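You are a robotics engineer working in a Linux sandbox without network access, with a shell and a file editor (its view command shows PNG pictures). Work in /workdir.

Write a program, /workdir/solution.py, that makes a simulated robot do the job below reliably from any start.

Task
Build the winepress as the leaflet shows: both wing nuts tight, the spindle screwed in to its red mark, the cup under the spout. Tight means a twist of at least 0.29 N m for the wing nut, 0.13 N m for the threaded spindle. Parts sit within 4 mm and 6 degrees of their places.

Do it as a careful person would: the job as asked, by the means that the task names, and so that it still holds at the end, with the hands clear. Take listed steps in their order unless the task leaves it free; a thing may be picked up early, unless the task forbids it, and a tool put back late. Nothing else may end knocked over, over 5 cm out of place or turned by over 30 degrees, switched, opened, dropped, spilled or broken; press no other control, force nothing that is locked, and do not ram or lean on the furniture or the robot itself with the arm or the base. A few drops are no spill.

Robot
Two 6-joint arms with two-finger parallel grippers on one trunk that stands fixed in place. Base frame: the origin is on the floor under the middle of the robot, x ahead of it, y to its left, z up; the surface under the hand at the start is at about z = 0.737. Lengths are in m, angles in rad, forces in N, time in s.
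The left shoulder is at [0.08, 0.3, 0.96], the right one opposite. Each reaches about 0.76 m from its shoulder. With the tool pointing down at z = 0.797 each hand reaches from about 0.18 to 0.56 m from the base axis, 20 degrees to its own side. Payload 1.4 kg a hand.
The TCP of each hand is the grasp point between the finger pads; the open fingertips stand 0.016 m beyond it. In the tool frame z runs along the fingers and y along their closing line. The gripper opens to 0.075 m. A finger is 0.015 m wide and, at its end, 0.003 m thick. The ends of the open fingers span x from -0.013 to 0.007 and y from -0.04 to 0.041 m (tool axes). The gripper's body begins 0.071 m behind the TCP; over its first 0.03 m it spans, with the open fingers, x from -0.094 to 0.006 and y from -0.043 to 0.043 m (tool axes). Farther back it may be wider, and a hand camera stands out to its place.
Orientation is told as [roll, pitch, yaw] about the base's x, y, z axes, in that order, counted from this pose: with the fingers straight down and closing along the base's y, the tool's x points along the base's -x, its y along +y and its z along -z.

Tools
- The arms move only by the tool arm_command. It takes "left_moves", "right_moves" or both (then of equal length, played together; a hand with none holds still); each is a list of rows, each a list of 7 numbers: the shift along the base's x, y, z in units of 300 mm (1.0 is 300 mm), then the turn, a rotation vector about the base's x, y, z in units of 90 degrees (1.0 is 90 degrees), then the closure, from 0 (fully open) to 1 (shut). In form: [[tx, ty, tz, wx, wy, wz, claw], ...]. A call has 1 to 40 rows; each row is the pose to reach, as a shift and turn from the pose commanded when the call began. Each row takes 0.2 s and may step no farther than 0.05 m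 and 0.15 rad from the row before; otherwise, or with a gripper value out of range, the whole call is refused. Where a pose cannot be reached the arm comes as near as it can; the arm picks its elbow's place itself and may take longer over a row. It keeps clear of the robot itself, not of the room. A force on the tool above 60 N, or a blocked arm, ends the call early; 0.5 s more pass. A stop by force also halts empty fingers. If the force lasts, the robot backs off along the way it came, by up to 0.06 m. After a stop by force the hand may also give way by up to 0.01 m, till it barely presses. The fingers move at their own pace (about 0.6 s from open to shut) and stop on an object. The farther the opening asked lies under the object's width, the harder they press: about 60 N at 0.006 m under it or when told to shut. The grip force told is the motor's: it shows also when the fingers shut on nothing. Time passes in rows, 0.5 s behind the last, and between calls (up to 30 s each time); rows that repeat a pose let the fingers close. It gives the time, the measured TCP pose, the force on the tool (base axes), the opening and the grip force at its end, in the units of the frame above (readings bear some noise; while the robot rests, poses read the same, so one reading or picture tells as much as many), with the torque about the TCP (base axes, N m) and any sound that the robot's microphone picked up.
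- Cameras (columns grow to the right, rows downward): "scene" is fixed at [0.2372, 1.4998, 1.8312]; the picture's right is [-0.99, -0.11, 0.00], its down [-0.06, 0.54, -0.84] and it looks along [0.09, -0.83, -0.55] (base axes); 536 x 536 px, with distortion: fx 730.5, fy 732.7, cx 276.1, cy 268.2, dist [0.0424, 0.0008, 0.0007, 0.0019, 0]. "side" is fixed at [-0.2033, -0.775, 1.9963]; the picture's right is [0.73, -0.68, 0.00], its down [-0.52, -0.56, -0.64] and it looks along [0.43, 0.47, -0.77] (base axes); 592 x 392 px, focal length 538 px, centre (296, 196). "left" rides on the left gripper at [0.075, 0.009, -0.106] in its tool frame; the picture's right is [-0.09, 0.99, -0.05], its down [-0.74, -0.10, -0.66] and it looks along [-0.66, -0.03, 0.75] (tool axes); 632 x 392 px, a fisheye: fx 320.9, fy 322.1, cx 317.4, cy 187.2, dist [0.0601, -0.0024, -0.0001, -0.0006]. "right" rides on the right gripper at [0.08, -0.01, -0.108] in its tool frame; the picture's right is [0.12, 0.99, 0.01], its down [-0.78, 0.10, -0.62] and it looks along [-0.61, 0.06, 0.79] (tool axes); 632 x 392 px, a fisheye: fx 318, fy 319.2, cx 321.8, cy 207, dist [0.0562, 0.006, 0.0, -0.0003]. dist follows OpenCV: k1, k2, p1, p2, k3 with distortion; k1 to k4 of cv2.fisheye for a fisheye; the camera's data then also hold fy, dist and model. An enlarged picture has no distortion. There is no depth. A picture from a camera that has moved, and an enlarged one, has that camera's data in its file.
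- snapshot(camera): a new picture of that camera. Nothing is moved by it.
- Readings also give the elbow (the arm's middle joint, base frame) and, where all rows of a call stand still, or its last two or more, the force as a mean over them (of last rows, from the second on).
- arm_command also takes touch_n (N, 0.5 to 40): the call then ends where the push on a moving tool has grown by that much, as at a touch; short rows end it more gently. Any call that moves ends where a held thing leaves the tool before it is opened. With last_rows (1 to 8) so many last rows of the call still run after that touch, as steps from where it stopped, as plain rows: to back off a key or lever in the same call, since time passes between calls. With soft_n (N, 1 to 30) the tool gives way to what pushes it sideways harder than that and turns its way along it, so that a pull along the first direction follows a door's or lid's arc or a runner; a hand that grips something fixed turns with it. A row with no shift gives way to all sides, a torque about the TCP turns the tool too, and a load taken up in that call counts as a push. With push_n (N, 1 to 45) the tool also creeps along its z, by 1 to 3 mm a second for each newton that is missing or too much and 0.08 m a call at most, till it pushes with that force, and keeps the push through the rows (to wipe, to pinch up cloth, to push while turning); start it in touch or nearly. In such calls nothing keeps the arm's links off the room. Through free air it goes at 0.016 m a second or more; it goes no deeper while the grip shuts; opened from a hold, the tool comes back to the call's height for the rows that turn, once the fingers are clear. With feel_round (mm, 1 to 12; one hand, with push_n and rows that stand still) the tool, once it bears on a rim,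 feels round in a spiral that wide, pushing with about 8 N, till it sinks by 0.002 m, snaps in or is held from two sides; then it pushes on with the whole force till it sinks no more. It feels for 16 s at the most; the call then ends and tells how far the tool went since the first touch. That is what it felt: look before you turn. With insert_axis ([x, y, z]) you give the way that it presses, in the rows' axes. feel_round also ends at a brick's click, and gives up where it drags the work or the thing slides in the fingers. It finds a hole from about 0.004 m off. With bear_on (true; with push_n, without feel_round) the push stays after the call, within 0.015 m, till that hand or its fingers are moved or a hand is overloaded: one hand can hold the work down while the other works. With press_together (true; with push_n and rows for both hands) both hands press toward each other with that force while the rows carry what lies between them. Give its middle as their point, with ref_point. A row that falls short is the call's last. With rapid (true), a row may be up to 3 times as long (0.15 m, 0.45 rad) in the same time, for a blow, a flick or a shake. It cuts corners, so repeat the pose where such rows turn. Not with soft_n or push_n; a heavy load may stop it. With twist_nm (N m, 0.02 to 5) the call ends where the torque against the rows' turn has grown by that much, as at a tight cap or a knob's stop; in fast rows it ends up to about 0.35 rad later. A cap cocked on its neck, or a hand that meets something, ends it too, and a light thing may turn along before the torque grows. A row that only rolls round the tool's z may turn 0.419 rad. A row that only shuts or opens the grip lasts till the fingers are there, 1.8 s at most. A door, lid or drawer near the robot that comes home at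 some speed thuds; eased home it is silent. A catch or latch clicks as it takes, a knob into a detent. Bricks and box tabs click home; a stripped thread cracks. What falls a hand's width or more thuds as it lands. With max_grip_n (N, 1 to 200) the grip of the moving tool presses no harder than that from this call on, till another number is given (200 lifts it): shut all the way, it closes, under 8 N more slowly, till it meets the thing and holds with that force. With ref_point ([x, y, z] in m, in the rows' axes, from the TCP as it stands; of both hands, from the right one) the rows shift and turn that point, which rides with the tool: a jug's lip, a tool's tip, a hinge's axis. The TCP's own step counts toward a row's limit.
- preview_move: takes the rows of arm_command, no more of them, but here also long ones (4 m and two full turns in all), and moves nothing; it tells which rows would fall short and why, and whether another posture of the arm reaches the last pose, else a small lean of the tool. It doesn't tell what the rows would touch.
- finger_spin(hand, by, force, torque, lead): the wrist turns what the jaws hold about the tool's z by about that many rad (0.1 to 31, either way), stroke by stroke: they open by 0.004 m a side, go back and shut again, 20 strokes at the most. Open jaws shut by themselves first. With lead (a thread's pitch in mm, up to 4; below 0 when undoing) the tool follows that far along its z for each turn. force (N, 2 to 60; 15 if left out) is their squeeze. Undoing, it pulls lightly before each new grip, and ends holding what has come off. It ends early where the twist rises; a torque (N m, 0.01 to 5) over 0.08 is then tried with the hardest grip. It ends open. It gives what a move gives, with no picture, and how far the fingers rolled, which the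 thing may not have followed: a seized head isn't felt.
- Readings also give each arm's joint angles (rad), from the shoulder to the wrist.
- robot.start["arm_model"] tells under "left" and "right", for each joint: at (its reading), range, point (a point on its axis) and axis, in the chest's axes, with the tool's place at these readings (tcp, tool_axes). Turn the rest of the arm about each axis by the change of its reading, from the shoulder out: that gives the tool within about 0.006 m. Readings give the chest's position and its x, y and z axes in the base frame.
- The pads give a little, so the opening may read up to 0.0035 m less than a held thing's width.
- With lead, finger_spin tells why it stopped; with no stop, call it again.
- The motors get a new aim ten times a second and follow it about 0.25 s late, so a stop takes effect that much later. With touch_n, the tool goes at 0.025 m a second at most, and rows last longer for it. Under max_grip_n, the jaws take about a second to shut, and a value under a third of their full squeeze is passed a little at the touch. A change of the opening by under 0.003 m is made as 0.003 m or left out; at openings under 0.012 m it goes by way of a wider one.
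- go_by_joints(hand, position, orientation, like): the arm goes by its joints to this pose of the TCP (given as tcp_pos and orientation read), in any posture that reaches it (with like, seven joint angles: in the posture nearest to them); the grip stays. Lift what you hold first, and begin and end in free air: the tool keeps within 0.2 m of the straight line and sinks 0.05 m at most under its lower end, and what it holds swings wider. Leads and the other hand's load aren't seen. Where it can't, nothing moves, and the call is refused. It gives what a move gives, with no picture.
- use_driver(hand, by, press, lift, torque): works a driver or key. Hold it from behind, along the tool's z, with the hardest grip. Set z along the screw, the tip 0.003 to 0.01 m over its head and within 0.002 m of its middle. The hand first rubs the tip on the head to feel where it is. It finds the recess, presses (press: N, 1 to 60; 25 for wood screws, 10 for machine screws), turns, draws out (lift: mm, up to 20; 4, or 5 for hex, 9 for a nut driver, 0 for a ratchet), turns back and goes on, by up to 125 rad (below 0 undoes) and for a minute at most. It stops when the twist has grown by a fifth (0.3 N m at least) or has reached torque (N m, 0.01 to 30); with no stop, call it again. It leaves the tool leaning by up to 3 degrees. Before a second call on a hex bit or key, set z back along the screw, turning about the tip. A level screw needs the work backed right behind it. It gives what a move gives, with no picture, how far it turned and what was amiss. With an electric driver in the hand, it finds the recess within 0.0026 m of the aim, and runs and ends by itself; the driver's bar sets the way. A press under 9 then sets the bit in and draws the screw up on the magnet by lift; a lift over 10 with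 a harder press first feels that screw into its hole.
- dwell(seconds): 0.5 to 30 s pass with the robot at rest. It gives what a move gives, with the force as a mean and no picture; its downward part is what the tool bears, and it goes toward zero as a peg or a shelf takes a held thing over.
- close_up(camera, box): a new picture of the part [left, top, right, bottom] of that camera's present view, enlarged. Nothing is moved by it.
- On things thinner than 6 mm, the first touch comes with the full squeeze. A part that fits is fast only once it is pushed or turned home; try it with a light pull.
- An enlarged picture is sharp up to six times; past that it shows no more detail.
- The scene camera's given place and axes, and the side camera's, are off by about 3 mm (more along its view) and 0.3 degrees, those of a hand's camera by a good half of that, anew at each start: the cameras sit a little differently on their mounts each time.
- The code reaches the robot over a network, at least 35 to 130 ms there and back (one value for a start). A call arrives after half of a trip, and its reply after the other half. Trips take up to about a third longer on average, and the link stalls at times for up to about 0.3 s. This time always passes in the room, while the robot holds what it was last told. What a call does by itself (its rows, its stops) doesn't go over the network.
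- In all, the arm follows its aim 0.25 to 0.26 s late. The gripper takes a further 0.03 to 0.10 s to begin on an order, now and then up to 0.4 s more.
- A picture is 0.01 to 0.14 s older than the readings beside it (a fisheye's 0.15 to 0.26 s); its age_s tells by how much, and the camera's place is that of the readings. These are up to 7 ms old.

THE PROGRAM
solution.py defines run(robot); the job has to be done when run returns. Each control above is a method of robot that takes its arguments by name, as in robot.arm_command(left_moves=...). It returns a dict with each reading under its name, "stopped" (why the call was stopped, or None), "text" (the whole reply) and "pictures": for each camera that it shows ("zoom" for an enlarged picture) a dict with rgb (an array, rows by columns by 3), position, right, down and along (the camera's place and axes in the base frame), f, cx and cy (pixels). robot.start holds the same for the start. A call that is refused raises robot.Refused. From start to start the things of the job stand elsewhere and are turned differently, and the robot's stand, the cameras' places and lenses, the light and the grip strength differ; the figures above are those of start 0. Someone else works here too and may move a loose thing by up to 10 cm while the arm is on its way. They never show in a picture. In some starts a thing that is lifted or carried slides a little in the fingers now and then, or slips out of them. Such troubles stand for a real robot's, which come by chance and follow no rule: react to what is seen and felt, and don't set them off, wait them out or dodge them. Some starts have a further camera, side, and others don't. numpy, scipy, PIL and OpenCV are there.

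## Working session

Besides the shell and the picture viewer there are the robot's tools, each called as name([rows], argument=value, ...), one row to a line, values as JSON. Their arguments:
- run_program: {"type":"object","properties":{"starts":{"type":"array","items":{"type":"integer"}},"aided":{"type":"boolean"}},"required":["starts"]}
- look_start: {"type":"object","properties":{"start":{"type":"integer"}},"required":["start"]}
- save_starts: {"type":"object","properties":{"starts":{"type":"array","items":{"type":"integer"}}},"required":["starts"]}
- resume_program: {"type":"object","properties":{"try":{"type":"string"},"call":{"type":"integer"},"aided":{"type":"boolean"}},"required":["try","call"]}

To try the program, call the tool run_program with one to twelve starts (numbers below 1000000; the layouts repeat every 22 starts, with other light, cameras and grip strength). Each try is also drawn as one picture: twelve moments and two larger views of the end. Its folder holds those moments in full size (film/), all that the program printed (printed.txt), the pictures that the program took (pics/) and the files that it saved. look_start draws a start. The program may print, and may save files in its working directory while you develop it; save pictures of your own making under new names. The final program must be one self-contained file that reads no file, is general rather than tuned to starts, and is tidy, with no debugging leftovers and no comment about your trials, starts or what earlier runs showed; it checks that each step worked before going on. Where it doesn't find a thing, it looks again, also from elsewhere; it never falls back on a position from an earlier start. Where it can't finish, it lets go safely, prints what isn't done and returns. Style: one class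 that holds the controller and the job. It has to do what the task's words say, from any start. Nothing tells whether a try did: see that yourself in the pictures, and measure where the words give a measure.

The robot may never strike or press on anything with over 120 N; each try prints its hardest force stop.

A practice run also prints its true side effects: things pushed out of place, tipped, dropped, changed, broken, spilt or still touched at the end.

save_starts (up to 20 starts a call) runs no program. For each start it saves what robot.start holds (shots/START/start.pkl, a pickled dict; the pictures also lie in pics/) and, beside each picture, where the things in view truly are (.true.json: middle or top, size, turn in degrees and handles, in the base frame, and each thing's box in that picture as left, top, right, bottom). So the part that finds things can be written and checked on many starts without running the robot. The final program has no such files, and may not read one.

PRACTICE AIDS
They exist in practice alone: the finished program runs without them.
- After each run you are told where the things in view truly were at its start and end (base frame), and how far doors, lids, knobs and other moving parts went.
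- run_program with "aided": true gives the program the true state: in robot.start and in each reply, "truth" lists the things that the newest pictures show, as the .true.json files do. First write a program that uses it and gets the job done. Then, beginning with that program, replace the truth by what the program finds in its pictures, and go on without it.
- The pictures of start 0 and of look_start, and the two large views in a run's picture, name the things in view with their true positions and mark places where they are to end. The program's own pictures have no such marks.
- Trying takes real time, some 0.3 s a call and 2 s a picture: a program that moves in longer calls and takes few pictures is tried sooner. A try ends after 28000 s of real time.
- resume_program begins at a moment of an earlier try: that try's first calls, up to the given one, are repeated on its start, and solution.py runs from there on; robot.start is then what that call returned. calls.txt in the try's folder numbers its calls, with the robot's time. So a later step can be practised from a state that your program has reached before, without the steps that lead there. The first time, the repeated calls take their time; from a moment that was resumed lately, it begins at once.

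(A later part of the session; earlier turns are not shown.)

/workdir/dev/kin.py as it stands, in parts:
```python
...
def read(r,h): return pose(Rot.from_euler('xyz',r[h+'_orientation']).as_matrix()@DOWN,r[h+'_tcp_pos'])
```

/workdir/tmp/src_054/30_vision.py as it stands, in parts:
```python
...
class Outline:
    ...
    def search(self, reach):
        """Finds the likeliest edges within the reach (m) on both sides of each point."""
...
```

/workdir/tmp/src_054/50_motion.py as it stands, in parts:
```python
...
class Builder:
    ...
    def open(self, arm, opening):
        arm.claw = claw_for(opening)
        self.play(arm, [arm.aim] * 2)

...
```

run_program(starts=[69,71,72,74,73,124])

```text
start 69: the program ran to its end; ended at 1166 s after 594 calls; force stops 0; side effects: winepress nut0 on the floor; winepress nut1 is still touched; picture: runs/056_start69/film.png
truly, at the start (base frame, m): slotted foot ring middle [0.616, 0.14, 0.752], turned 35.0 degrees; beech stave middle [0.42, 0.254, 0.787], turned 175.0 degrees; beech stave middle [0.417, 0.209, 0.787], turned 175.0 degrees; beech stave middle [0.413, 0.163, 0.787], turned 175.0 degrees; beech stave middle [0.409, 0.117, 0.787], turned 175.0 degrees; beech stave middle [0.406, 0.072, 0.787], turned 175.0 degrees; beech stave middle [0.481, 0.249, 0.787], turned 175.0 degrees; beech stave middle [0.477, 0.204, 0.787], turned 175.0 degrees; beech stave middle [0.474, 0.158, 0.787], turned 175.0 degrees; beech stave middle [0.47, 0.113, 0.787], turned 175.0 degrees; beech stave middle [0.466, 0.067, 0.787], turned 175.0 degrees; grooved top ring middle [0.755, -0.305, 0.751], turned 64.0 degrees; pressing plate middle [0.546, 0.353, 0.774], turned 78.0 degrees; cross beam middle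 [0.508, -0.377, 0.755], turned 94.0 degrees; juice cup middle [0.582, -0.275, 0.765], turned -69.0 degrees; wing nut middle [0.382, -0.555, 0.75], turned -117.0 degrees
truly, at the end (base frame, m): slotted foot ring middle [0.616, 0.14, 0.752], turned 35.0 degrees; beech stave middle [0.42, 0.254, 0.787], turned 175.0 degrees; beech stave middle [0.417, 0.209, 0.787], turned 175.0 degrees; beech stave middle [0.413, 0.163, 0.787], turned 175.0 degrees; beech stave middle [0.409, 0.117, 0.787], turned 175.0 degrees; beech stave middle [0.406, 0.072, 0.787], turned 175.0 degrees; beech stave middle [0.481, 0.249, 0.787], turned 175.0 degrees; beech stave middle [0.477, 0.204, 0.787], turned 175.0 degrees; beech stave middle [0.474, 0.158, 0.787], turned 175.0 degrees; beech stave middle [0.47, 0.113, 0.787], turned 175.0 degrees; beech stave middle [0.466, 0.067, 0.787], turned 175.0 degrees; grooved top ring middle [0.755, -0.305, 0.751], turned 64.0 degrees; pressing plate middle [0.546, 0.353, 0.774], turned 78.0 degrees; cross beam middle [0.608, -0.104, 0.945], turned 90.0 degrees; juice cup middle [0.582, -0.275, 0.765], turned -69.0 degrees; wing nut middle [0.606, -0.008, 0.989], turned 149.0 degrees
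last: set the beam @70 wing nut slipped out of fingers. @209 wing nut slipped out of fingers. @276 wing nut slipped out of fingers. @318 wing nut slipped out of fingers. @383 wing nut slipped out of fingers. @448 wing nut slipped out of fingers. @540 wing nut has turned in fingers. @594 wing nut has turned in fingers. real 1652

start 71: the program ran to its end; ended at 858 s after 482 calls; force stops 0; side effects: the hand isn't clear of winepress nut0; picture: runs/056_start71/film.png
truly, at the start (base frame, m): slotted foot ring middle [0.649, 0.254, 0.739], turned 109.0 degrees; beech stave middle [0.438, 0.356, 0.774], turned -166.0 degrees; beech stave middle [0.449, 0.312, 0.774], turned -166.0 degrees; beech stave middle [0.46, 0.268, 0.774], turned -166.0 degrees; beech stave middle [0.471, 0.224, 0.774], turned -166.0 degrees; beech stave middle [0.481, 0.18, 0.774], turned -166.0 degrees; beech stave middle [0.497, 0.371, 0.774], turned -166.0 degrees; beech stave middle [0.508, 0.327, 0.774], turned -166.0 degrees; beech stave middle [0.519, 0.282, 0.774], turned -164.0 degrees; beech stave middle [0.529, 0.238, 0.774], turned -166.0 degrees; beech stave middle [0.54, 0.194, 0.774], turned -166.0 degrees; grooved top ring middle [0.58, -0.244, 0.738], turned 120.0 degrees; pressing plate middle [0.578, 0.479, 0.761], turned -42.0 degrees; cross beam middle [0.613, -0.385, 0.743], turned 18.0 degrees; juice cup middle [0.333, -0.107, 0.752], turned 146.0 degrees; wing nut middle [0.328, 0.062, 0.738], turned -149.0 degrees
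truly, at the end (base frame, m): slotted foot ring middle [0.649, 0.254, 0.739], turned 109.0 degrees; beech stave middle [0.438, 0.356, 0.774], turned -166.0 degrees; beech stave middle [0.449, 0.312, 0.774], turned -166.0 degrees; beech stave middle [0.46, 0.268, 0.774], turned -166.0 degrees; beech stave middle [0.471, 0.224, 0.774], turned -166.0 degrees; beech stave middle [0.481, 0.18, 0.774], turned -166.0 degrees; beech stave middle [0.497, 0.371, 0.774], turned -166.0 degrees; beech stave middle [0.508, 0.327, 0.774], turned -166.0 degrees; beech stave middle [0.519, 0.282, 0.774], turned -164.0 degrees; beech stave middle [0.529, 0.238, 0.774], turned -166.0 degrees; beech stave middle [0.54, 0.194, 0.774], turned -166.0 degrees; grooved top ring middle [0.58, -0.244, 0.738], turned 120.0 degrees; pressing plate middle [0.578, 0.479, 0.761], turned -42.0 degrees; cross beam middle [0.543, 0.005, 0.931], turned 90.0 degrees; juice cup middle [0.333, -0.107, 0.752], turned 146.0 degrees; wing nut middle [0.543, -0.089, 0.952], turned -134.0 degrees
last: tighten the right wing nut @227 wing nut slipped out of fingers. @298 wing nut slipped out of fingers. @389 wing nut slipped out of fingers. real 1078

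start 72: the program ran to its end; ended at 453 s after 275 calls; force stops 0; side effects: the hand isn't clear of winepress nut0; picture: runs/056_start72/film.png
truly, at the start (base frame, m): slotted foot ring middle [0.753, -0.347, 0.754], turned 43.0 degrees; beech stave middle [0.412, 0.364, 0.787], turned 173.0 degrees; beech stave middle [0.405, 0.32, 0.787], turned 172.0 degrees; beech stave middle [0.398, 0.276, 0.787], turned 171.0 degrees; beech stave middle [0.392, 0.233, 0.787], turned 173.0 degrees; beech stave middle [0.385, 0.189, 0.787], turned 171.0 degrees; beech stave middle [0.47, 0.355, 0.787], turned 171.0 degrees; beech stave middle [0.463, 0.311, 0.787], turned 171.0 degrees; beech stave middle [0.457, 0.267, 0.787], turned 174.0 degrees; beech stave middle [0.45, 0.224, 0.787], turned 171.0 degrees; beech stave middle [0.443, 0.18, 0.787], turned -6.0 degrees; grooved top ring middle [0.6, 0.183, 0.753], turned 24.0 degrees; pressing plate middle [0.609, 0.421, 0.774], turned -167.0 degrees; cross beam middle [0.553, -0.55, 0.756], turned 115.0 degrees; juice cup middle [0.403, -0.057, 0.765], turned -141.0 degrees; wing nut middle [0.44, -0.272, 0.751], turned 0.0 degrees
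truly, at the end (base frame, m): slotted foot ring middle [0.753, -0.347, 0.754], turned 43.0 degrees; beech stave middle [0.412, 0.364, 0.787], turned 173.0 degrees; beech stave middle [0.405, 0.32, 0.787], turned 172.0 degrees; beech stave middle [0.398, 0.276, 0.787], turned 171.0 degrees; beech stave middle [0.392, 0.233, 0.787], turned 173.0 degrees; beech stave middle [0.385, 0.189, 0.787], turned 171.0 degrees; beech stave middle [0.47, 0.355, 0.787], turned 171.0 degrees; beech stave middle [0.463, 0.311, 0.787], turned 171.0 degrees; beech stave middle [0.457, 0.267, 0.787], turned 174.0 degrees; beech stave middle [0.45, 0.224, 0.787], turned 171.0 degrees; beech stave middle [0.443, 0.18, 0.787], turned -6.0 degrees; grooved top ring middle [0.6, 0.183, 0.753], turned 24.0 degrees; pressing plate middle [0.609, 0.421, 0.774], turned -167.0 degrees; cross beam middle [0.597, -0.069, 0.94], turned 93.0 degrees; juice cup middle [0.403, -0.057, 0.765], turned -141.0 degrees; wing nut middle [0.6, -0.159, 0.961], turned -133.0 degrees
last: tighten the right wing nut @79 wing nut slipped out of fingers. real 591

start 74: the program ran to its end; ended at 539 s after 309 calls; force stops 0; side effects: the hand isn't clear of winepress nut1; picture: runs/056_start74/film.png
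truly, at the start (base frame, m): slotted foot ring middle [0.75, -0.341, 0.743], turned 86.0 degrees; beech stave middle [0.405, 0.436, 0.78], turned 177.0 degrees; beech stave middle [0.403, 0.388, 0.78], turned 177.0 degrees; beech stave middle [0.401, 0.34, 0.78], turned 177.0 degrees; beech stave middle [0.399, 0.292, 0.78], turned 177.0 degrees; beech stave middle [0.396, 0.244, 0.78], turned 178.0 degrees; beech stave middle [0.469, 0.433, 0.78], turned 177.0 degrees; beech stave middle [0.467, 0.385, 0.78], turned 177.0 degrees; beech stave middle [0.465, 0.337, 0.78], turned 177.0 degrees; beech stave middle [0.463, 0.289, 0.78], turned 177.0 degrees; beech stave middle [0.46, 0.241, 0.78], turned 177.0 degrees; grooved top ring middle [0.719, 0.282, 0.742], turned -173.0 degrees; pressing plate middle [0.598, 0.447, 0.765], turned 42.0 degrees; cross beam middle [0.528, -0.212, 0.746], turned -176.0 degrees; juice cup middle [0.387, 0.021, 0.756], turned 98.0 degrees; wing nut middle [0.466, -0.47, 0.74], turned -131.0 degrees
truly, at the end (base frame, m): slotted foot ring middle [0.75, -0.341, 0.743], turned 86.0 degrees; beech stave middle [0.405, 0.436, 0.78], turned 177.0 degrees; beech stave middle [0.403, 0.388, 0.78], turned 177.0 degrees; beech stave middle [0.401, 0.34, 0.78], turned 177.0 degrees; beech stave middle [0.399, 0.292, 0.78], turned 177.0 degrees; beech stave middle [0.396, 0.244, 0.78], turned 178.0 degrees; beech stave middle [0.469, 0.433, 0.78], turned 177.0 degrees; beech stave middle [0.467, 0.385, 0.78], turned 177.0 degrees; beech stave middle [0.465, 0.337, 0.78], turned 177.0 degrees; beech stave middle [0.463, 0.289, 0.78], turned 177.0 degrees; beech stave middle [0.46, 0.241, 0.78], turned 177.0 degrees; grooved top ring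 middle [0.719, 0.282, 0.742], turned -173.0 degrees; pressing plate middle [0.598, 0.447, 0.765], turned 42.0 degrees; cross beam middle [0.603, 0.027, 0.946], turned -87.0 degrees; juice cup middle [0.387, 0.021, 0.756], turned 98.0 degrees; wing nut middle [0.597, 0.125, 0.967], turned 13.0 degrees
last: tighten the right wing nut @90 wing nut is not where it was. real 737

start 73: the program ran to its end; ended at 525 s after 310 calls; force stops 0; side effects: the hand isn't clear of winepress nut0; picture: runs/056_start73/film.png
truly, at the start (base frame, m): slotted foot ring middle [0.698, -0.131, 0.752], turned 116.0 degrees; beech stave middle [0.378, 0.499, 0.786], turned -171.0 degrees; beech stave middle [0.385, 0.454, 0.786], turned -171.0 degrees; beech stave middle [0.392, 0.41, 0.786], turned -171.0 degrees; beech stave middle [0.399, 0.365, 0.786], turned -171.0 degrees; beech stave middle [0.407, 0.321, 0.786], turned -171.0 degrees; beech stave middle [0.437, 0.508, 0.786], turned -171.0 degrees; beech stave middle [0.445, 0.464, 0.786], turned -171.0 degrees; beech stave middle [0.452, 0.419, 0.786], turned -171.0 degrees; beech stave middle [0.459, 0.375, 0.786], turned -171.0 degrees; beech stave middle [0.466, 0.33, 0.786], turned -171.0 degrees; grooved top ring middle [0.65, 0.408, 0.751], turned 103.0 degrees; pressing plate middle [0.417, 0.664, 0.773], turned -32.0 degrees; cross beam middle [0.486, -0.137, 0.755], turned 80.0 degrees; juice cup middle [0.369, 0.053, 0.764], turned -137.0 degrees; wing nut middle [0.399, -0.241, 0.75], turned -24.0 degrees
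truly, at the end (base frame, m): slotted foot ring middle [0.698, -0.131, 0.752], turned 116.0 degrees; beech stave middle [0.378, 0.499, 0.786], turned -171.0 degrees; beech stave middle [0.385, 0.454, 0.786], turned -171.0 degrees; beech stave middle [0.392, 0.41, 0.786], turned -171.0 degrees; beech stave middle [0.399, 0.365, 0.786], turned -171.0 degrees; beech stave middle [0.407, 0.321, 0.786], turned -171.0 degrees; beech stave middle [0.437, 0.508, 0.786], turned -171.0 degrees; beech stave middle [0.445, 0.464, 0.786], turned -171.0 degrees; beech stave middle [0.452, 0.419, 0.786], turned -171.0 degrees; beech stave middle [0.459, 0.375, 0.786], turned -171.0 degrees; beech stave middle [0.466, 0.33, 0.786], turned -171.0 degrees; grooved top ring middle [0.65, 0.408, 0.751], turned 103.0 degrees; pressing plate middle [0.417, 0.664, 0.773], turned -32.0 degrees; cross beam middle [0.551, 0.121, 0.942], turned 95.0 degrees; juice cup middle [0.369, 0.053, 0.764], turned -137.0 degrees; wing nut middle [0.557, 0.03, 0.963], turned 73.0 degrees
last: tighten the right wing nut @201 wing nut slipped out of fingers. real 663

start 124: the program ran to its end; ended at 510 s after 306 calls; force stops 4, the hardest at 68 N; side effects: winepress nut1 was turned back after it was tightened; picture: runs/056_start124/film.png
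truly, at the start (base frame, m): slotted foot ring middle [0.743, -0.318, 0.749], turned -99.0 degrees; beech stave middle [0.409, 0.316, 0.783], turned -179.0 degrees; beech stave middle [0.41, 0.272, 0.783], turned -179.0 degrees; beech stave middle [0.411, 0.228, 0.783], turned -179.0 degrees; beech stave middle [0.412, 0.185, 0.783], turned 3.0 degrees; beech stave middle [0.413, 0.141, 0.783], turned -179.0 degrees; beech stave middle [0.467, 0.318, 0.783], turned -179.0 degrees; beech stave middle [0.468, 0.274, 0.783], turned -179.0 degrees; beech stave middle [0.469, 0.23, 0.783], turned -179.0 degrees; beech stave middle [0.47, 0.186, 0.783], turned -179.0 degrees; beech stave middle [0.471, 0.142, 0.783], turned -179.0 degrees; grooved top ring middle [0.66, 0.094, 0.748], turned 96.0 degrees; pressing plate middle [0.632, 0.297, 0.769], turned 87.0 degrees; cross beam middle [0.383, -0.402, 0.752], turned -11.0 degrees; juice cup middle [0.429, -0.349, 0.761], turned 64.0 degrees; wing nut middle [0.297, -0.252, 0.747], turned -134.0 degrees
truly, at the end (base frame, m): slotted foot ring middle [0.743, -0.318, 0.749], turned -99.0 degrees; beech stave middle [0.409, 0.316, 0.783], turned -179.0 degrees; beech stave middle [0.41, 0.272, 0.783], turned -179.0 degrees; beech stave middle [0.411, 0.228, 0.783], turned -179.0 degrees; beech stave middle [0.412, 0.185, 0.783], turned 3.0 degrees; beech stave middle [0.413, 0.141, 0.783], turned -179.0 degrees; beech stave middle [0.467, 0.318, 0.783], turned -179.0 degrees; beech stave middle [0.468, 0.274, 0.783], turned -179.0 degrees; beech stave middle [0.469, 0.23, 0.783], turned -179.0 degrees; beech stave middle [0.47, 0.186, 0.783], turned -179.0 degrees; beech stave middle [0.471, 0.142, 0.783], turned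 -179.0 degrees; grooved top ring middle [0.66, 0.094, 0.748], turned 96.0 degrees; pressing plate middle [0.632, 0.297, 0.769], turned 87.0 degrees; cross beam middle [0.542, -0.12, 0.935], turned 83.0 degrees; juice cup middle [0.429, -0.349, 0.761], turned 64.0 degrees; wing nut middle [0.552, -0.031, 0.954], turned 68.0 degrees
last: tighten the right wing nut @274 right hand meets something. @279 right arm was stopped on its way. @281 wing nut slipped out of fingers. real 668
```

```bash
cd /workdir; grep -v "^   leg" runs/056_start69/log.txt | cut -c1-190 | sed -n 12,140p
```

```text
line up [0.6 0.9 -0.4|0.3 0.4 -0.3]
seek [-1.0 0.0 -6.1|-0.2 -0.3 0.2] [ 0.4  0.7 -2.7]
  look49 r[-0.9 -0.5 -0.7|0.1 -0.1 0.1] beam[0.1 -0.2 -0.1|-0.3 0.0 -0.2] 63/65
seat [-0.7 1.0 1.4|0.1 -0.1 -0.1]
  look54 r[0.2 -2.1 1.4|0.4 -0.1 0.1] beam[1.0 0.6 2.0|0.5 0.0 -0.0] 65/66
seat [-1.1 0.9 2.0|0.3 -0.2 0.0]
## set the beam real 212: call 54 t=102.0
wing nut 1.36 0 [0.382, -0.559, 0.745]; plan wing nut stand -; 4.4 right 90 32 0;
  look61 r[0.9 -0.0 0.1|0.0 0.2 -0.2] wing[2.0 0.2 0.8|0.1 -7.0 0.9] 45/45 45/46 46/47
  look63 r[-0.1 -0.8 -0.1|0.2 -0.0 -0.2] wing[-0.3 -0.0 0.0|0.0 -2.5 0.3] 46/46 44/44 45/45
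closed 40.0 42.4 [7.3 0.8 -8.2|-0.4 1.4 0.6]
in hand [-0.6 1.5 -3.7|-0.4 -0.6 -0.2]
  [70 stopped in row 5 (right hand): the held thing left the tool; =m]
travel: the wing nut slipped out of the fingers
Trying to tighten the left wing nut: the wing nut slipped out of the fingers.
## FAIL: call 70 t=132.5
67 65 foot ring 1.34 0 [0.615, 0.14, 0.747]; top ring 1.54 0 [0.753, -0.305, 0.745]; plate 1.53 0 [0.547, 0.353, 0.767]; block 1.59 0 [0.522, -0.583, 0.766]; wing nut 1.49 1.09 [0.403, -0.52
wing nut 1.5 0 [0.403, -0.521, 0.745]; plan wing nut stand -; 4.1 right 90 18 0;
  look104 r[-0.4 -0.0 -0.5|0.1 -0.1 0.2] wing[-2.4 -0.6 -1.2|0.0 3.6 -1.7] 64/63
  look106 r[0.1 -0.4 -0.6|0.2 0.1 0.3] wing[-0.9 -0.6 -1.1|0.0 2.2 -1.1] 55/58
closed 40.6 42.4 [0.4 0.9 -3.4|-0.3 -0.0 0.0]
in hand [0.3 0.6 -3.3|-0.2 -0.2 -0.1]
  look115 r[0.0 0.0 0.0|0.0 0.0 0.0] 0/0 0/0 0/0
wing nut 1.57 0 [0.496, -0.434, 0.744]; plan wing nut stand -; 3.0 right 90 120 0;
  look128 r[0.9 -0.5 -0.6|0.0 -0.2 0.2] wing[-0.3 -0.3 0.7|-0.0 -0.4 -0.2] 76/63
  look130 r[0.9 0.1 -0.4|-0.0 0.0 0.0] wing[0.2 0.3 -0.5|-0.0 -0.1 -0.0] 73/67
closed 41.0 42.4 [-0.2 1.1 -2.9|0.0 -0.3 -0.1]
  look135 r[0.0 0.0 0.0|0.0 0.0 0.0] wing[0.6 0.0 -1.5|-0.3 0.1 0.7] 72/72
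in hand [0.7 -0.1 -3.5|-0.6 0.1 0.3]
  look138 r[0.0 0.0 0.0|0.0 0.0 0.0] wing[-0.0 -0.0 -0.3|0.1 0.2 0.0] 72/72
wing nut 1.51 0 [0.486, -0.367, 0.744]; plan wing nut stand 4.3 right 90 88 0; -;
  look151 r[0.5 0.1 -0.5|-0.1 0.1 -0.3] wing[-0.7 -0.3 0.6|0.0 0.5 0.2] 66/63
  look153 r[-1.2 0.1 -1.1|-0.2 -0.2 -0.0] wing[-1.1 0.1 -0.1|0.0 -0.4 -0.2] 68/67
closed 41.0 42.4 [-5.8 1.7 -2.4|-0.4 -0.8 -0.2]
  look160 r[0.0 0.0 0.0|0.0 0.0 0.0] wing[-0.2 -0.4 -0.9|1.6 -0.0 0.2] 69/69
in hand [-1.6 0.1 -1.5|-0.2 -1.8 -0.2]
  look163 r[-0.7 -0.8 -0.1|0.0 -0.2 0.3] wing[-0.0 -0.1 -0.0|-0.1 0.1 0.3] 61/57
wing nut 1.57 0 [0.484, -0.358, 0.745]; plan wing nut stand -; 2.7 right 90 120 0;
  look176 r[0.1 -1.6 -0.3|0.0 -0.1 0.1] wing[0.2 0.1 -0.2|-0.0 -0.6 -0.3] 73/64
  look178 r[0.1 -0.3 -0.4|-0.1 -0.1 0.1] wing[0.4 0.1 -0.0|-0.0 -0.1 -0.0] 75/66
closed 41.3 42.4 [-0.4 -0.1 -3.3|-0.2 -0.1 0.2]
  look184 r[0.0 0.0 0.0|0.0 0.0 0.0] wing[0.4 0.1 -1.3|-0.3 0.1 0.4] 71/71
in hand [0.3 -0.1 -3.6|-0.4 0.1 0.3]
  look187 r[1.5 -1.5 -0.0|0.2 0.6 -0.4] wing[0.0 -0.1 -0.3|-0.0 0.1 -0.3] 71/73
wing nut 1.48 0 [0.471, -0.338, 0.744]; plan wing nut stand 2.8 right 90 80 0; -;
jaws -4
  look199 r[0.8 -0.1 0.7|0.1 -0.0 -0.5] wing[-0.2 -0.5 1.0|0.0 0.1 0.1] 69/67
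  look201 r[-1.5 -0.4 -0.7|-0.2 -0.1 0.2] wing[-1.0 0.2 -0.4|0.0 -0.3 -0.1] 70/69
closed 41.0 42.4 [-6.1 1.3 -3.4|-0.1 -1.6 -0.3]
  look208 r[0.0 0.0 0.0|0.0 0.0 0.0] wing[-0.5 1.3 -0.3|5.9 0.4 0.5] 68/68
in hand [-1.1 -0.1 -1.6|-0.7 -6.2 0.1]
  [209 stopped in row 6 (right hand): the held thing left the tool; =m]
travel: the wing nut slipped out of the fingers
Trying to tighten the left wing nut: the wing nut slipped out of the fingers.
## FAIL: call 209 t=393.0
68 64 foot ring 1.35 0 [0.615, 0.14, 0.747]; top ring 1.56 0 [0.753, -0.305, 0.745]; plate 1.54 0 [0.547, 0.353, 0.767]; block 1.58 0 [0.521, -0.582, 0.766]; wing nut 1.5 1.14 [0.472, -0.321
wing nut 1.58 0 [0.473, -0.322, 0.744]; plan wing nut stand -; 3.0 right 90 120 0;
  look242 r[0.4 -1.1 -0.3|0.2 -0.0 0.3] wing[-0.1 0.0 -0.1|-0.1 -0.6 -0.3] 73/63
  look244 r[0.8 0.0 -0.4|-0.1 0.1 0.0] wing[-0.2 0.1 -0.1|-0.0 0.1 0.1] 73/64
closed 41.3 42.4 [1.3 0.7 -3.7|-0.2 -0.0 0.0]
  look251 r[0.0 0.0 0.0|0.0 0.0 0.0] wing[0.5 0.5 -1.3|-1.1 0.8 0.3] 72/72
in hand [2.6 -0.0 -3.7|-0.1 1.1 0.9]
  look254 r[1.6 -1.8 0.1|0.4 0.6 0.1] wing[-0.1 0.1 -0.1|0.2 0.4 -0.3] 72/67
wing nut 1.39 0 [0.479, -0.312, 0.745]; plan wing nut stand 1.6 right 90 72 0; -;
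  look266 r[1.1 0.3 0.2|-0.1 0.1 -0.4] wing[-1.2 -0.0 0.4|0.0 2.7 0.4] 72/66
  look268 r[-0.8 -0.8 -0.2|0.1 -0.0 0.1] wing[-0.4 0.0 -0.2|0.1 -0.5 -0.1] 70/69
closed 40.6 42.4 [-1.8 2.8 -4.0|-0.5 -0.5 -0.3]
  look275 r[0.0 0.0 0.0|0.0 0.0 0.0] wing[-0.7 2.0 -1.3|8.4 1.7 2.7] 69/69
in hand [2.7 -0.7 -3.3|-3.0 -8.9 0.5]
  [276 stopped in row 19 (right hand): the held thing left the tool; =m]
travel: the wing nut slipped out of the fingers
Trying to tighten the left wing nut: the wing nut slipped out of the fingers.
## FAIL: call 276 t=532.9
69 65 foot ring 1.35 0 [0.616, 0.14, 0.747]; top ring 1.56 0 [0.753, -0.305, 0.745]; plate 1.54 0 [0.547, 0.353, 0.767]; block 1.57 0 [0.522, -0.583, 0.766]; wing nut 1.3 1.02 [0.419, -0.325
wing nut 1.38 0 [0.418, -0.325, 0.745]; plan wing nut stand -; 3.9 right 90 0 0;
  look309 r[-0.6 -0.7 -0.0|-0.0 -0.2 0.2] wing[0.6 0.1 0.1|-0.0 -3.2 1.5] 56/60
  look311 r[1.5 0.1 -0.1|-0.0 0.3 -0.5] wing[1.2 0.1 0.3|-0.0 0.1 -0.0] 52/59 53/59 52/60
closed 40.6 42.4 [1.5 0.7 -4.9|-0.1 0.6 -0.3]
in hand [1.7 0.4 -5.0|-0.0 0.6 -0.1]
  [318 stopped in row 14 (right hand): the held thing left the tool; =m]
travel: the wing nut slipped out of the fingers
Trying to tighten the left wing nut: the wing nut slipped out of the fingers.
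## FAIL: call 318 t=631.4
  [319 heard: thud, thud, thud]
67 66 foot ring 1.34 0 [0.616, 0.14, 0.747]; top ring 1.55 0 [0.753, -0.305, 0.745]; plate 1.53 0 [0.547, 0.354, 0.767]; block 1.58 0 [0.521, -0.582, 0.766]; wing nut 1.09 0.16 [0.643, -0.52
wing nut 1.28 0 [0.642, -0.523, 0.745]; plan wing nut stand -; 4.2 right 90 40 0;
  look352 r[-0.8 -0.1 -0.5|0.0 -0.1 -0.0] wing[-1.1 -0.1 -0.8|0.0 0.1 -0.0] 60/60
  look354 r[0.4 -0.0 0.0|-0.0 0.1 0.0] wing[-0.0 -0.1 -0.5|0.0 -0.3 0.1] 62/62
closed 41.3 42.4 [2.2 1.0 -5.9|-0.5 0.4 0.0]
in hand [-0.3 1.4 -4.1|-0.5 -0.4 -0.0]
  look363 r[0.0 0.0 0.0|0.0 0.0 0.0] 0/0 0/0 0/0
wing nut 1.39 0 [0.55, -0.497, 0.745]; plan wing nut stand 2.0 right 90 64 0; -;
  look375 r[1.9 -0.3 -1.1|0.1 0.4 0.1] wing[1.6 -0.1 1.3|0.0 -0.6 -0.1] 78/78
  look377 r[1.0 -1.1 -1.6|0.2 0.2 0.0] wing[-1.7 0.3 -2.1|0.0 0.5 0.1] 72/72
closed 40.6 42.4 [-4.8 0.5 -4.1|0.2 -1.4 -0.3]
  [383 stopped in row 6 (right hand): the held thing left the tool; =m]
Trying to tighten the left wing nut: the wing nut slipped out of the fingers.
## FAIL: call 383 t=768.5
66 65 foot ring 1.35 0 [0.616, 0.14, 0.747]; top ring 1.52 0 [0.753, -0.306, 0.745]; plate 1.55 0 [0.547, 0.354, 0.767]; block 1.59 0 [0.521, -0.584, 0.766]; wing nut 1.5 0.88 [0.554, -0.496
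wing nut 1.46 0 [0.553, -0.497, 0.745]; plan wing nut stand 3.3 right 90 80 0; -;
  look416 r[0.9 0.1 -0.3|-0.0 0.2 0.0] wing[1.9 -1.0 2.0|0.0 -0.7 -0.4] 71/71
  look418 r[-0.5 -0.2 -0.3|0.0 -0.0 -0.0] wing[0.0 1.1 -2.2|0.0 -0.2 -0.1] 68/68
closed 41.0 42.4 [-3.5 1.0 -2.1|-0.1 -0.8 -0.1]
  look423 r[0.0 0.0 0.0|0.0 0.0 0.0] wing[-0.2 1.3 -0.3|7.1 1.5 -0.5] 66/66
in hand [-0.7 0.2 -2.4|0.4 -7.8 1.4]
  look426 r[1.0 0.7 0.2|-0.1 0.2 0.4] wing[0.0 -0.5 0.0|-1.4 0.6 0.1] 63/56
wing nut 1.41 0 [0.453, -0.454, 0.749]; plan wing nut 1.3 right 90 56 0; -;
  look439 r[-0.3 -0.6 0.4|0.2 -0.0 0.4] wing[-0.7 1.5 0.0|-0.0 -0.0 0.3] 65/59
  look441 r[-0.3 0.1 0.1|-0.0 -0.0 0.1] wing[0.3 -1.1 -0.0|-0.0 -0.0 -0.1] 66/62
closed 41.3 42.4 [-3.9 -0.2 -7.2|0.1 -0.1 0.0]
  look447 r[0.0 0.0 0.0|0.0 0.0 0.0] wing[-0.3 -0.9 0.3|-4.1 -0.9 -0.1] 54/54
in hand [-4.8 0.2 -7.4|0.7 4.0 -0.7]
  [448 heard: thud stopped in row 10 (right hand): the held thing left the tool; =m]
travel: the wing nut slipped out of the fingers
Trying to tighten the left wing nut: the wing nut slipped out of the fingers.
## FAIL: call 448 t=903.3
68 64 foot ring 1.33 0 [0.616, 0.14, 0.747]; top ring 1.49 0 [0.753, -0.306, 0.745]; plate 1.53 0 [0.547, 0.354, 0.767]; block 1.51 0 [0.522, -0.584, 0.766]; wing nut 1.26 0.47 [0.493, -0.52
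wing nut 1.36 0 [0.493, -0.53, 0.749]; plan wing nut -; 3.6 right 180 18 0;
  look481 r[-2.2 -0.2 -8.1|-0.0 -0.0 0.0] wing[-5.9 -2.1 -0.2|0.1 0.2 0.3] 54/54 54/54 58/58
  look483 r[1.8 -0.1 0.2|-0.0 0.0 0.0] wing[-0.4 -0.0 0.0|0.0 -0.0 0.2] 62/62
closed 16.0 26.5 [-0.5 0.7 -3.0|-0.2 -0.1 0.5]
in hand [-2.0 0.4 -5.0|-0.4 -0.8 0.0]
  look491 r[0.0 0.0 0.0|0.0 0.0 0.0] 0/0 0/0 0/0
wing nut 1.41 0 [0.441, -0.435, 0.749]; plan wing nut 1.7 right 90 52 0; -;
  look503 r[1.5 0.1 1.0|0.0 0.1 0.0] wing[-1.0 0.7 0.1|-0.0 -0.0 1.0] 58/57
  look505 r[0.7 -0.3 0.5|0.0 -0.1 0.1] wing[-0.7 0.8 0.2|-0.0 -0.0 0.8] 59/57
closed 41.3 42.4 [-3.2 0.2 -7.7|0.1 -0.2 -0.1]
  look509 r[0.0 0.0 0.0|0.0 0.0 0.0] wing[0.0 -3.2 0.6|-2.0 -0.1 0.2] 68/68
in hand [-2.6 0.1 -9.5|0.1 1.9 -0.4]
```

```bash
cd /workdir; cat dev/nutstat.py; python3 dev/nutstat.py 56 | cut -c1-170 | head -90
```

```text
import glob,re,sys
rows=[]
for f in sorted(glob.glob('/workdir/runs/0[45]*_start*/log.txt')):
    run=f.split('/')[3]
    if int(run[:3])<int(sys.argv[1]): continue
    L=open(f).read().split('\n'); i=0
    for i,l in enumerate(L):
        m=re.search(r'plan wing nut (.*?); (.*?);',l)
        if not m: continue
        a,b=m.groups(); final=b=='-' or (a!='-' and float(a.split()[0])<float(b.split()[0]))
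        closed=hand=None; out=[]; seeks=[]
        for x in L[i+1:]:
            if 'plan wing nut' in x: out.append('laid'); break
            if x.startswith('closed'): closed=x[7:]
            if x.startswith('in hand'): hand=x[8:]
            if x.startswith('seek'): seeks.append(x.split('|')[0].split()[-1])
            if x.startswith('thread'): out.append('T'+x.split()[2])
            if x.startswith('sweep'): out.append('OK'); break
            if 'Trying' in x: out.append(x.split(':')[1].replace('the ','').replace('wing nut','')[:24]); break
        rows.append((final,run.replace('start',''),(a if final else b).split()[1:4:2],closed,hand,seeks,out))
for fin in (True,):
    R=[r for r in rows if r[0]==fin and r[4]]
    R.sort(key=lambda r:abs(float(r[4].split('|')[1].split()[0])))
    for r in R: print(r[1],r[2][0][0],r[2][1],'%.1f'%(float(r[3].split()[0])-float(r[3].split()[1])),'['+r[3].split('[')[1].split('|')[0]+']',r[4],len(r[5]),r[5][0] if r[5] else '',r[5][-1] if r[5] else '',*r[6])
import collections
print(collections.Counter((r[0],r[6][-1] if r[6] else '') for r in rows))Traceback (most recent call last):
  File "/workdir/dev/nutstat.py", line 10, in <module>
    a,b=m.groups(); final=b=='-' or (a!='-' and float(a.split()[0])<float(b.split()[0]))
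                                                ~~~~~^^^^^^^^^^^^^^
ValueError: could not convert string to float: 'stand'
```

```bash
cd /workdir; cat dev/slides.py
```

```text
import glob,re,sys,numpy as np
for f in sorted(glob.glob('/workdir/runs/0[45]*_start*/log.txt')):
    run=f.split('/')[3]
    if int(run[:3])<int(sys.argv[1]): continue
    L=open(f).read().split('\n'); ev=[]; name='';n=0
    V=lambda s:np.array([float(x) for x in re.findall(r'-?\d+\.\d',s)])
    for i,l in enumerate(L):
        m=re.search(r'plan (\w+)',l)
        if m: name=m.group(1)[:4]
        if l.startswith('closed'): c=V(l[l.index('['):]); n+=1; state='lift'
        if l.startswith('in hand'):
            h=V(l); state='carry'; d=h[:3]-c[:3]
            if np.linalg.norm(d[[0,2]])>3 and name in('stav',) : ev.append(f'{name}:lift{d.round(0)}')
            for x in L[i+1:i+12]:
                if 'left the tool' in x or 'Trying' in x: break
                m=re.search(r'look\d+ \w\[.*?\] (....)(\[.*?\])',x)
                if m:
                    d=V(m.group(2))
                    if np.linalg.norm(d[:3])>2.5 or np.linalg.norm(d[3:])>4: ev.append(f'{name}:carry{np.linalg.norm(d[:3]):.0f}mm{np.linalg.norm(d[3:]):.0f}d')
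                    state='press'
                    break
        if 'left the tool' in l: ev.append(f'{name}:SLIP-{state}'+re.search(r'row (\d+)',l).group(1)+('thud' if 'thud' in l else ''))
    print(run.replace('start',''),n,*ev)
```

```bash
cd /workdir; cat > dev/picks.py <<'EOF'
import glob,re,sys,collections
lo=int(sys.argv[1]); V=len(sys.argv)>2
for f in sorted(glob.glob('/workdir/runs/0[456789]*_start*/log.txt')):
    run=f.split('/')[3]
    if int(run[:3])<lo or run[:3]=='055': continue
    L=open(f).read().split('\n'); name=''; plan=''; picks=[]
    for i,l in enumerate(L):
        m=re.search(r'plan (wing nut|\w+ ring|\w+) (.*)',l)
        if m: name,plan=m.groups()
        if l.startswith('closed'): picks.append([name,plan,l[7:],'','',0])
        if not picks: continue
        if l.startswith('in hand'): picks[-1][3]=l[8:]
        if 'left the tool' in l and not picks[-1][4]: picks[-1][4]='SLIP'+re.search(r'row (\d+)',l).group(1)
        if l.startswith('thread') and not picks[-1][4]: picks[-1][4]='thread'
    c=collections.Counter((p[0],p[4][:4]=='SLIP') for p in picks)
    print(run.replace('start',''),' '.join(f'{n[:5]} {c[n,True]}/{c[n,True]+c[n,False]}' for n in dict.fromkeys(p[0] for p in picks)))
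    if V:
        for p in picks:
            if p[0]==sys.argv[2]: print('    ',*p[1:5])
EOF
python3 dev/picks.py 48 | cut -c1-150; python3 dev/picks.py 56 "wing nut" | cut -c1-150 | sed -n 16,90p
```

```text
048_28 foot  0/1 stave 1/14 top r 0/1 plate 0/2 beam 0/1 wing  0/2 spind 0/2 cup 0/1
048_29 foot  0/2 stave 0/6
048_30 foot  0/2 stave 0/12 top r 0/1 plate 0/1 beam 1/2 wing  0/4
048_45 foot  0/2 stave 1/13 top r 0/1 plate 0/2 beam 0/1 wing  1/5 spind 0/1 cup 0/1
049_29 foot  0/2 stave 0/10 top r 0/1 plate 0/1 beam 0/1 wing  0/3 spind 0/2 cup 0/1
049_30 foot  0/2 stave 0/10 top r 0/1 plate 0/1 beam 0/1 wing  2/5 spind 0/2 cup 0/1
049_32 foot  0/2 stave 0/12 top r 0/1 plate 0/2 beam 0/1 wing  1/3
049_39 foot  0/1 stave 0/12 top r 0/1 plate 0/1 beam 0/1 wing  0/4 spind 0/2 cup 0/1
053_102 
053_48 foot  0/1 stave 0/12 top r 0/1 plate 0/1 beam 0/1 wing  0/3 spind 0/2 cup 0/1
053_51 
053_52 foot  1/1
053_59 foot  0/1 stave 0/11 top r 0/2 plate 0/2 beam 0/2 wing  0/3 spind 0/2 cup 0/1
053_61 foot  0/1 stave 0/12 top r 0/1 plate 0/1 beam 0/1 wing  0/3 spind 0/2 cup 0/1
053_66 foot  0/1 stave 0/16
053_76 foot  0/2 stave 0/13 top r 0/1 plate 0/2 beam 0/1 wing  0/3 spind 0/1 cup 0/1
053_77 foot  0/2 stave 0/12 top r 0/1 plate 0/1 beam 0/1 wing  0/3 spind 0/1 cup 0/1
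053_78 foot  0/2 stave 0/15 top r 0/1 plate 1/2 beam 0/1 wing  0/3 spind 0/1 cup 0/1
053_82 foot  0/1 stave 0/11 top r 0/1 plate 0/1 beam 0/1 wing  0/7 spind 0/2 cup 0/1
053_84 foot  0/1 stave 0/11 top r 0/1 plate 0/1 beam 0/1 wing  2/8 spind 0/1 cup 0/1
054_124 foot  0/1 stave 0/12 top r 0/1 plate 0/1
054_69 foot  1/3 stave 0/12 top r 0/1 plate 0/2 beam 0/1 wing  1/4
054_71 foot  0/2 stave 0/11 top r 0/1 plate 0/1 beam 0/1 wing  2/3
054_72 foot  0/1 stave 0/11 top r 0/1 plate 0/2 beam 0/1 wing  1/8 spind 0/2 cup 0/1
054_73 foot  0/1 stave 0/10 top r 0/1 plate 0/1 beam 0/1 wing  0/4 spind 0/2 cup 0/1
054_74 foot  0/2 stave 0/11 top r 0/1 plate 0/1 beam 0/1 wing  3/6
054_88 foot  0/1 stave 0/12 top r 0/1 plate 0/1 beam 0/1 wing  0/3 spind 0/1 cup 0/1
054_99 foot  0/2 stave 0/12 top r 0/1 plate 0/1 beam 0/1 wing  0/2 spind 0/1 cup 0/1
056_124 beam 0/1 wing  0/7
056_69 beam 0/1 wing  6/16
056_71 beam 0/1 wing  3/12
056_72 beam 0/1 wing  1/6
056_73 beam 0/1 wing  1/7
056_74 beam 0/1 wing  0/6
     stand -; 3.0 right 90 120 0; 41.3 42.4 [1.3 0.7 -3.7|-0.2 -0.0 0.0] [2.6 -0.0 -3.7|-0.1 1.1 0.9] 
     stand 1.6 right 90 72 0; -; 40.6 42.4 [-1.8 2.8 -4.0|-0.5 -0.5 -0.3] [2.7 -0.7 -3.3|-3.0 -8.9 0.5] SLIP19
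     stand -; 3.9 right 90 0 0; 40.6 42.4 [1.5 0.7 -4.9|-0.1 0.6 -0.3] [1.7 0.4 -5.0|-0.0 0.6 -0.1] SLIP14
     stand -; 4.2 right 90 40 0; 41.3 42.4 [2.2 1.0 -5.9|-0.5 0.4 0.0] [-0.3 1.4 -4.1|-0.5 -0.4 -0.0] 
     stand 2.0 right 90 64 0; -; 40.6 42.4 [-4.8 0.5 -4.1|0.2 -1.4 -0.3]  SLIP6
     stand 3.3 right 90 80 0; -; 41.0 42.4 [-3.5 1.0 -2.1|-0.1 -0.8 -0.1] [-0.7 0.2 -2.4|0.4 -7.8 1.4] 
     1.3 right 90 56 0; -; 41.3 42.4 [-3.9 -0.2 -7.2|0.1 -0.1 0.0] [-4.8 0.2 -7.4|0.7 4.0 -0.7] SLIP10
     -; 3.6 right 180 18 0; 16.0 26.5 [-0.5 0.7 -3.0|-0.2 -0.1 0.5] [-2.0 0.4 -5.0|-0.4 -0.8 0.0] 
     1.7 right 90 52 0; -; 41.3 42.4 [-3.2 0.2 -7.7|0.1 -0.2 -0.1] [-2.6 0.1 -9.5|0.1 1.9 -0.4] 
     2.2 right 90 56 0; -; 41.3 42.4 [-3.9 0.1 -7.5|0.1 -0.1 0.1] [-2.9 -0.9 -5.4|-3.0 -3.6 0.6] 
056_71 beam 0/1 wing  3/12
     stand 2.0 right 90 72 0; -; 40.9 42.1 [-1.9 -0.5 -4.8|0.0 -0.1 0.0] [2.8 0.9 -6.1|4.4 -8.7 5.0] 
     1.3 left 90 48 0; -; 40.9 42.1 [-2.7 1.1 -7.0|0.3 0.3 0.4] [-5.0 -0.4 -7.9|-0.2 5.0 -0.0] thread
     stand -; 4.0 right 90 120 0; 40.7 42.1 [0.2 0.8 -4.0|-0.5 -0.1 0.2] [4.0 -1.9 -4.9|-6.9 -20.2 8.3] 
     stand 2.0 right 90 80 0; -; 40.7 42.1 [-0.9 1.5 -5.4|-0.5 -0.1 0.3] [1.8 -1.3 -4.6|-4.1 -6.0 1.0] 
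     stand -; 3.0 right 90 136 0; 41.0 42.1 [2.2 0.2 -4.3|-0.2 -0.1 0.0] [3.7 -0.1 -4.4|-1.0 -0.3 0.3] 
     stand 4.1 right 90 80 0; -; 40.9 42.1 [-3.0 -0.4 -2.3|0.1 -0.3 -0.2] [-0.3 0.7 -2.6|2.2 -8.6 1.7] SLIP5
     stand -; 2.7 right 90 120 0; 41.0 42.1 [-0.5 0.4 -4.1|-0.1 -0.4 -0.1] [1.0 -0.2 -4.4|-0.5 -1.4 0.5] 
     stand 1.6 right 90 72 0; -; 40.7 42.1 [-2.0 1.1 -5.8|-0.1 -0.7 -0.4] [2.1 -0.3 -5.9|0.0 -10.1 2.2] SLIP7
     stand -; 3.5 right 0 32 0; 11.5 26.3 [1.6 2.0 -6.5|-0.1 0.6 -0.2] [0.6 2.5 -5.6|-0.2 0.1 -0.1] 
     stand -; 3.1 right 90 128 0; 41.0 42.1 [0.7 0.2 -4.2|-0.2 0.0 0.4] [2.8 -0.1 -4.4|-0.1 0.4 0.8] 
     stand 3.5 right 90 80 0; -; 40.9 42.1 [-3.4 0.0 -1.8|0.3 -0.6 -0.3] [0.5 0.7 -0.5|2.9 -8.3 0.7] SLIP16
     1.1 right 90 48 0; -; 40.9 42.1 [-2.4 1.0 -7.7|-0.0 0.1 -0.1] [-3.7 0.9 -8.6|2.4 5.7 0.3] thread
056_72 beam 0/1 wing  1/6
     stand 2.8 right 90 80 0; -; 39.7 40.9 [-3.1 -0.4 -1.9|0.1 -0.5 -0.2] [-1.0 0.1 -2.1|0.3 -5.3 -0.3] SLIP5
     stand -; 3.8 right 90 120 0; 40.0 40.9 [-0.9 -1.3 -3.5|0.1 -0.5 -0.7] [0.6 -0.1 -3.4|0.5 -0.7 -0.5] 
     stand 1.7 right 90 72 0; -; 39.7 40.9 [-2.5 1.3 -4.5|-0.0 -0.7 -0.1] [1.5 -1.1 -5.6|-3.7 -9.4 -2.2] 
     1.4 right 90 64 0; -; 39.7 40.9 [-4.0 -0.2 -6.2|0.0 -0.0 0.1] [-4.7 0.2 -4.8|0.1 -1.5 -0.1] thread
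     -; 2.2 right 90 25 0; 39.7 40.9 [-0.2 0.4 -8.0|0.2 0.1 0.0] [-4.2 -0.0 -5.7|0.1 8.0 0.2] 
     1.0 right 90 48 0; -; 40.0 40.9 [-3.2 0.5 -7.5|0.0 0.4 0.0] [-5.3 -0.3 -8.2|-0.9 6.8 0.9] thread
056_73 beam 0/1 wing  1/7
     stand -; 3.0 left 90 128 0; 40.0 41.8 [0.5 1.1 -5.5|-0.1 0.1 0.1] [-0.6 -2.2 -3.4|-6.2 0.5 1.6] 
     stand 3.2 right 90 80 0; -; 40.6 41.8 [-3.3 -1.9 -2.1|0.3 -0.8 -0.4] [-0.3 -0.0 -1.8|-0.2 -8.1 -2.2] 
     1.1 left 90 44 0; -; 40.6 41.8 [-1.5 0.6 -6.9|-0.3 0.3 -0.1] [-3.6 -1.0 -8.1|-3.3 10.8 -1.7] thread
     stand -; 3.6 right 0 18 0; 15.7 26.1 [0.4 -0.8 -5.7|0.3 0.2 0.1]  SLIP4
     stand 4.3 right 90 88 0; 2.9 right 90 96 0; 40.4 41.8 [-1.2 2.3 -6.2|-0.8 -0.1 0.5] [-0.0 -2.9 -4.5|-9.8 -0.1 1.3] 
     stand 1.6 right 90 72 0; -; 40.2 41.8 [-3.3 0.2 -3.9|-0.0 -0.9 -0.2] [1.3 -0.5 -4.0|-2.6 -7.5 -1.5] 
     1.3 right 90 56 0; -; 40.6 41.8 [-3.4 1.8 -7.2|-0.4 0.5 -0.4] [-4.4 -0.7 -5.7|-2.1 0.4 0.2] thread
056_74 beam 0/1 wing  0/6
     stand -; 4.7 right 90 32 0; 43.2 44.4 [4.5 0.3 -5.6|-0.3 0.6 0.0] [2.0 0.1 -4.3|0.2 0.2 -0.1] 
     stand 3.3 right 90 80 0; -; 42.8 44.4 [-4.7 -3.1 -2.3|0.3 -1.6 0.1] [2.2 2.2 -0.9|6.6 -6.5 -1.8] 
     1.5 left 90 48 0; -; 43.6 44.4 [-3.8 -0.7 -7.4|-0.1 0.0 -0.4] [-6.6 -0.3 -9.4|-1.3 3.9 -1.3] thread
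     stand -; 3.9 right 90 18 0; 43.2 44.4 [0.7 0.1 -3.6|-0.2 -0.4 -0.1] [0.2 0.9 -3.4|-0.2 -0.5 0.2] 
     stand 2.6 right 90 80 0; -; 43.2 44.4 [-4.2 1.1 -3.3|-0.2 -1.1 -0.3] [-1.7 0.2 -2.9|1.9 -7.3 1.7] 
     1.3 right 90 56 0; -; 43.2 44.4 [-4.1 -0.2 -6.6|-0.0 0.1 -0.0] [-5.2 -0.0 -7.8|0.4 5.3 0.5] thread
```

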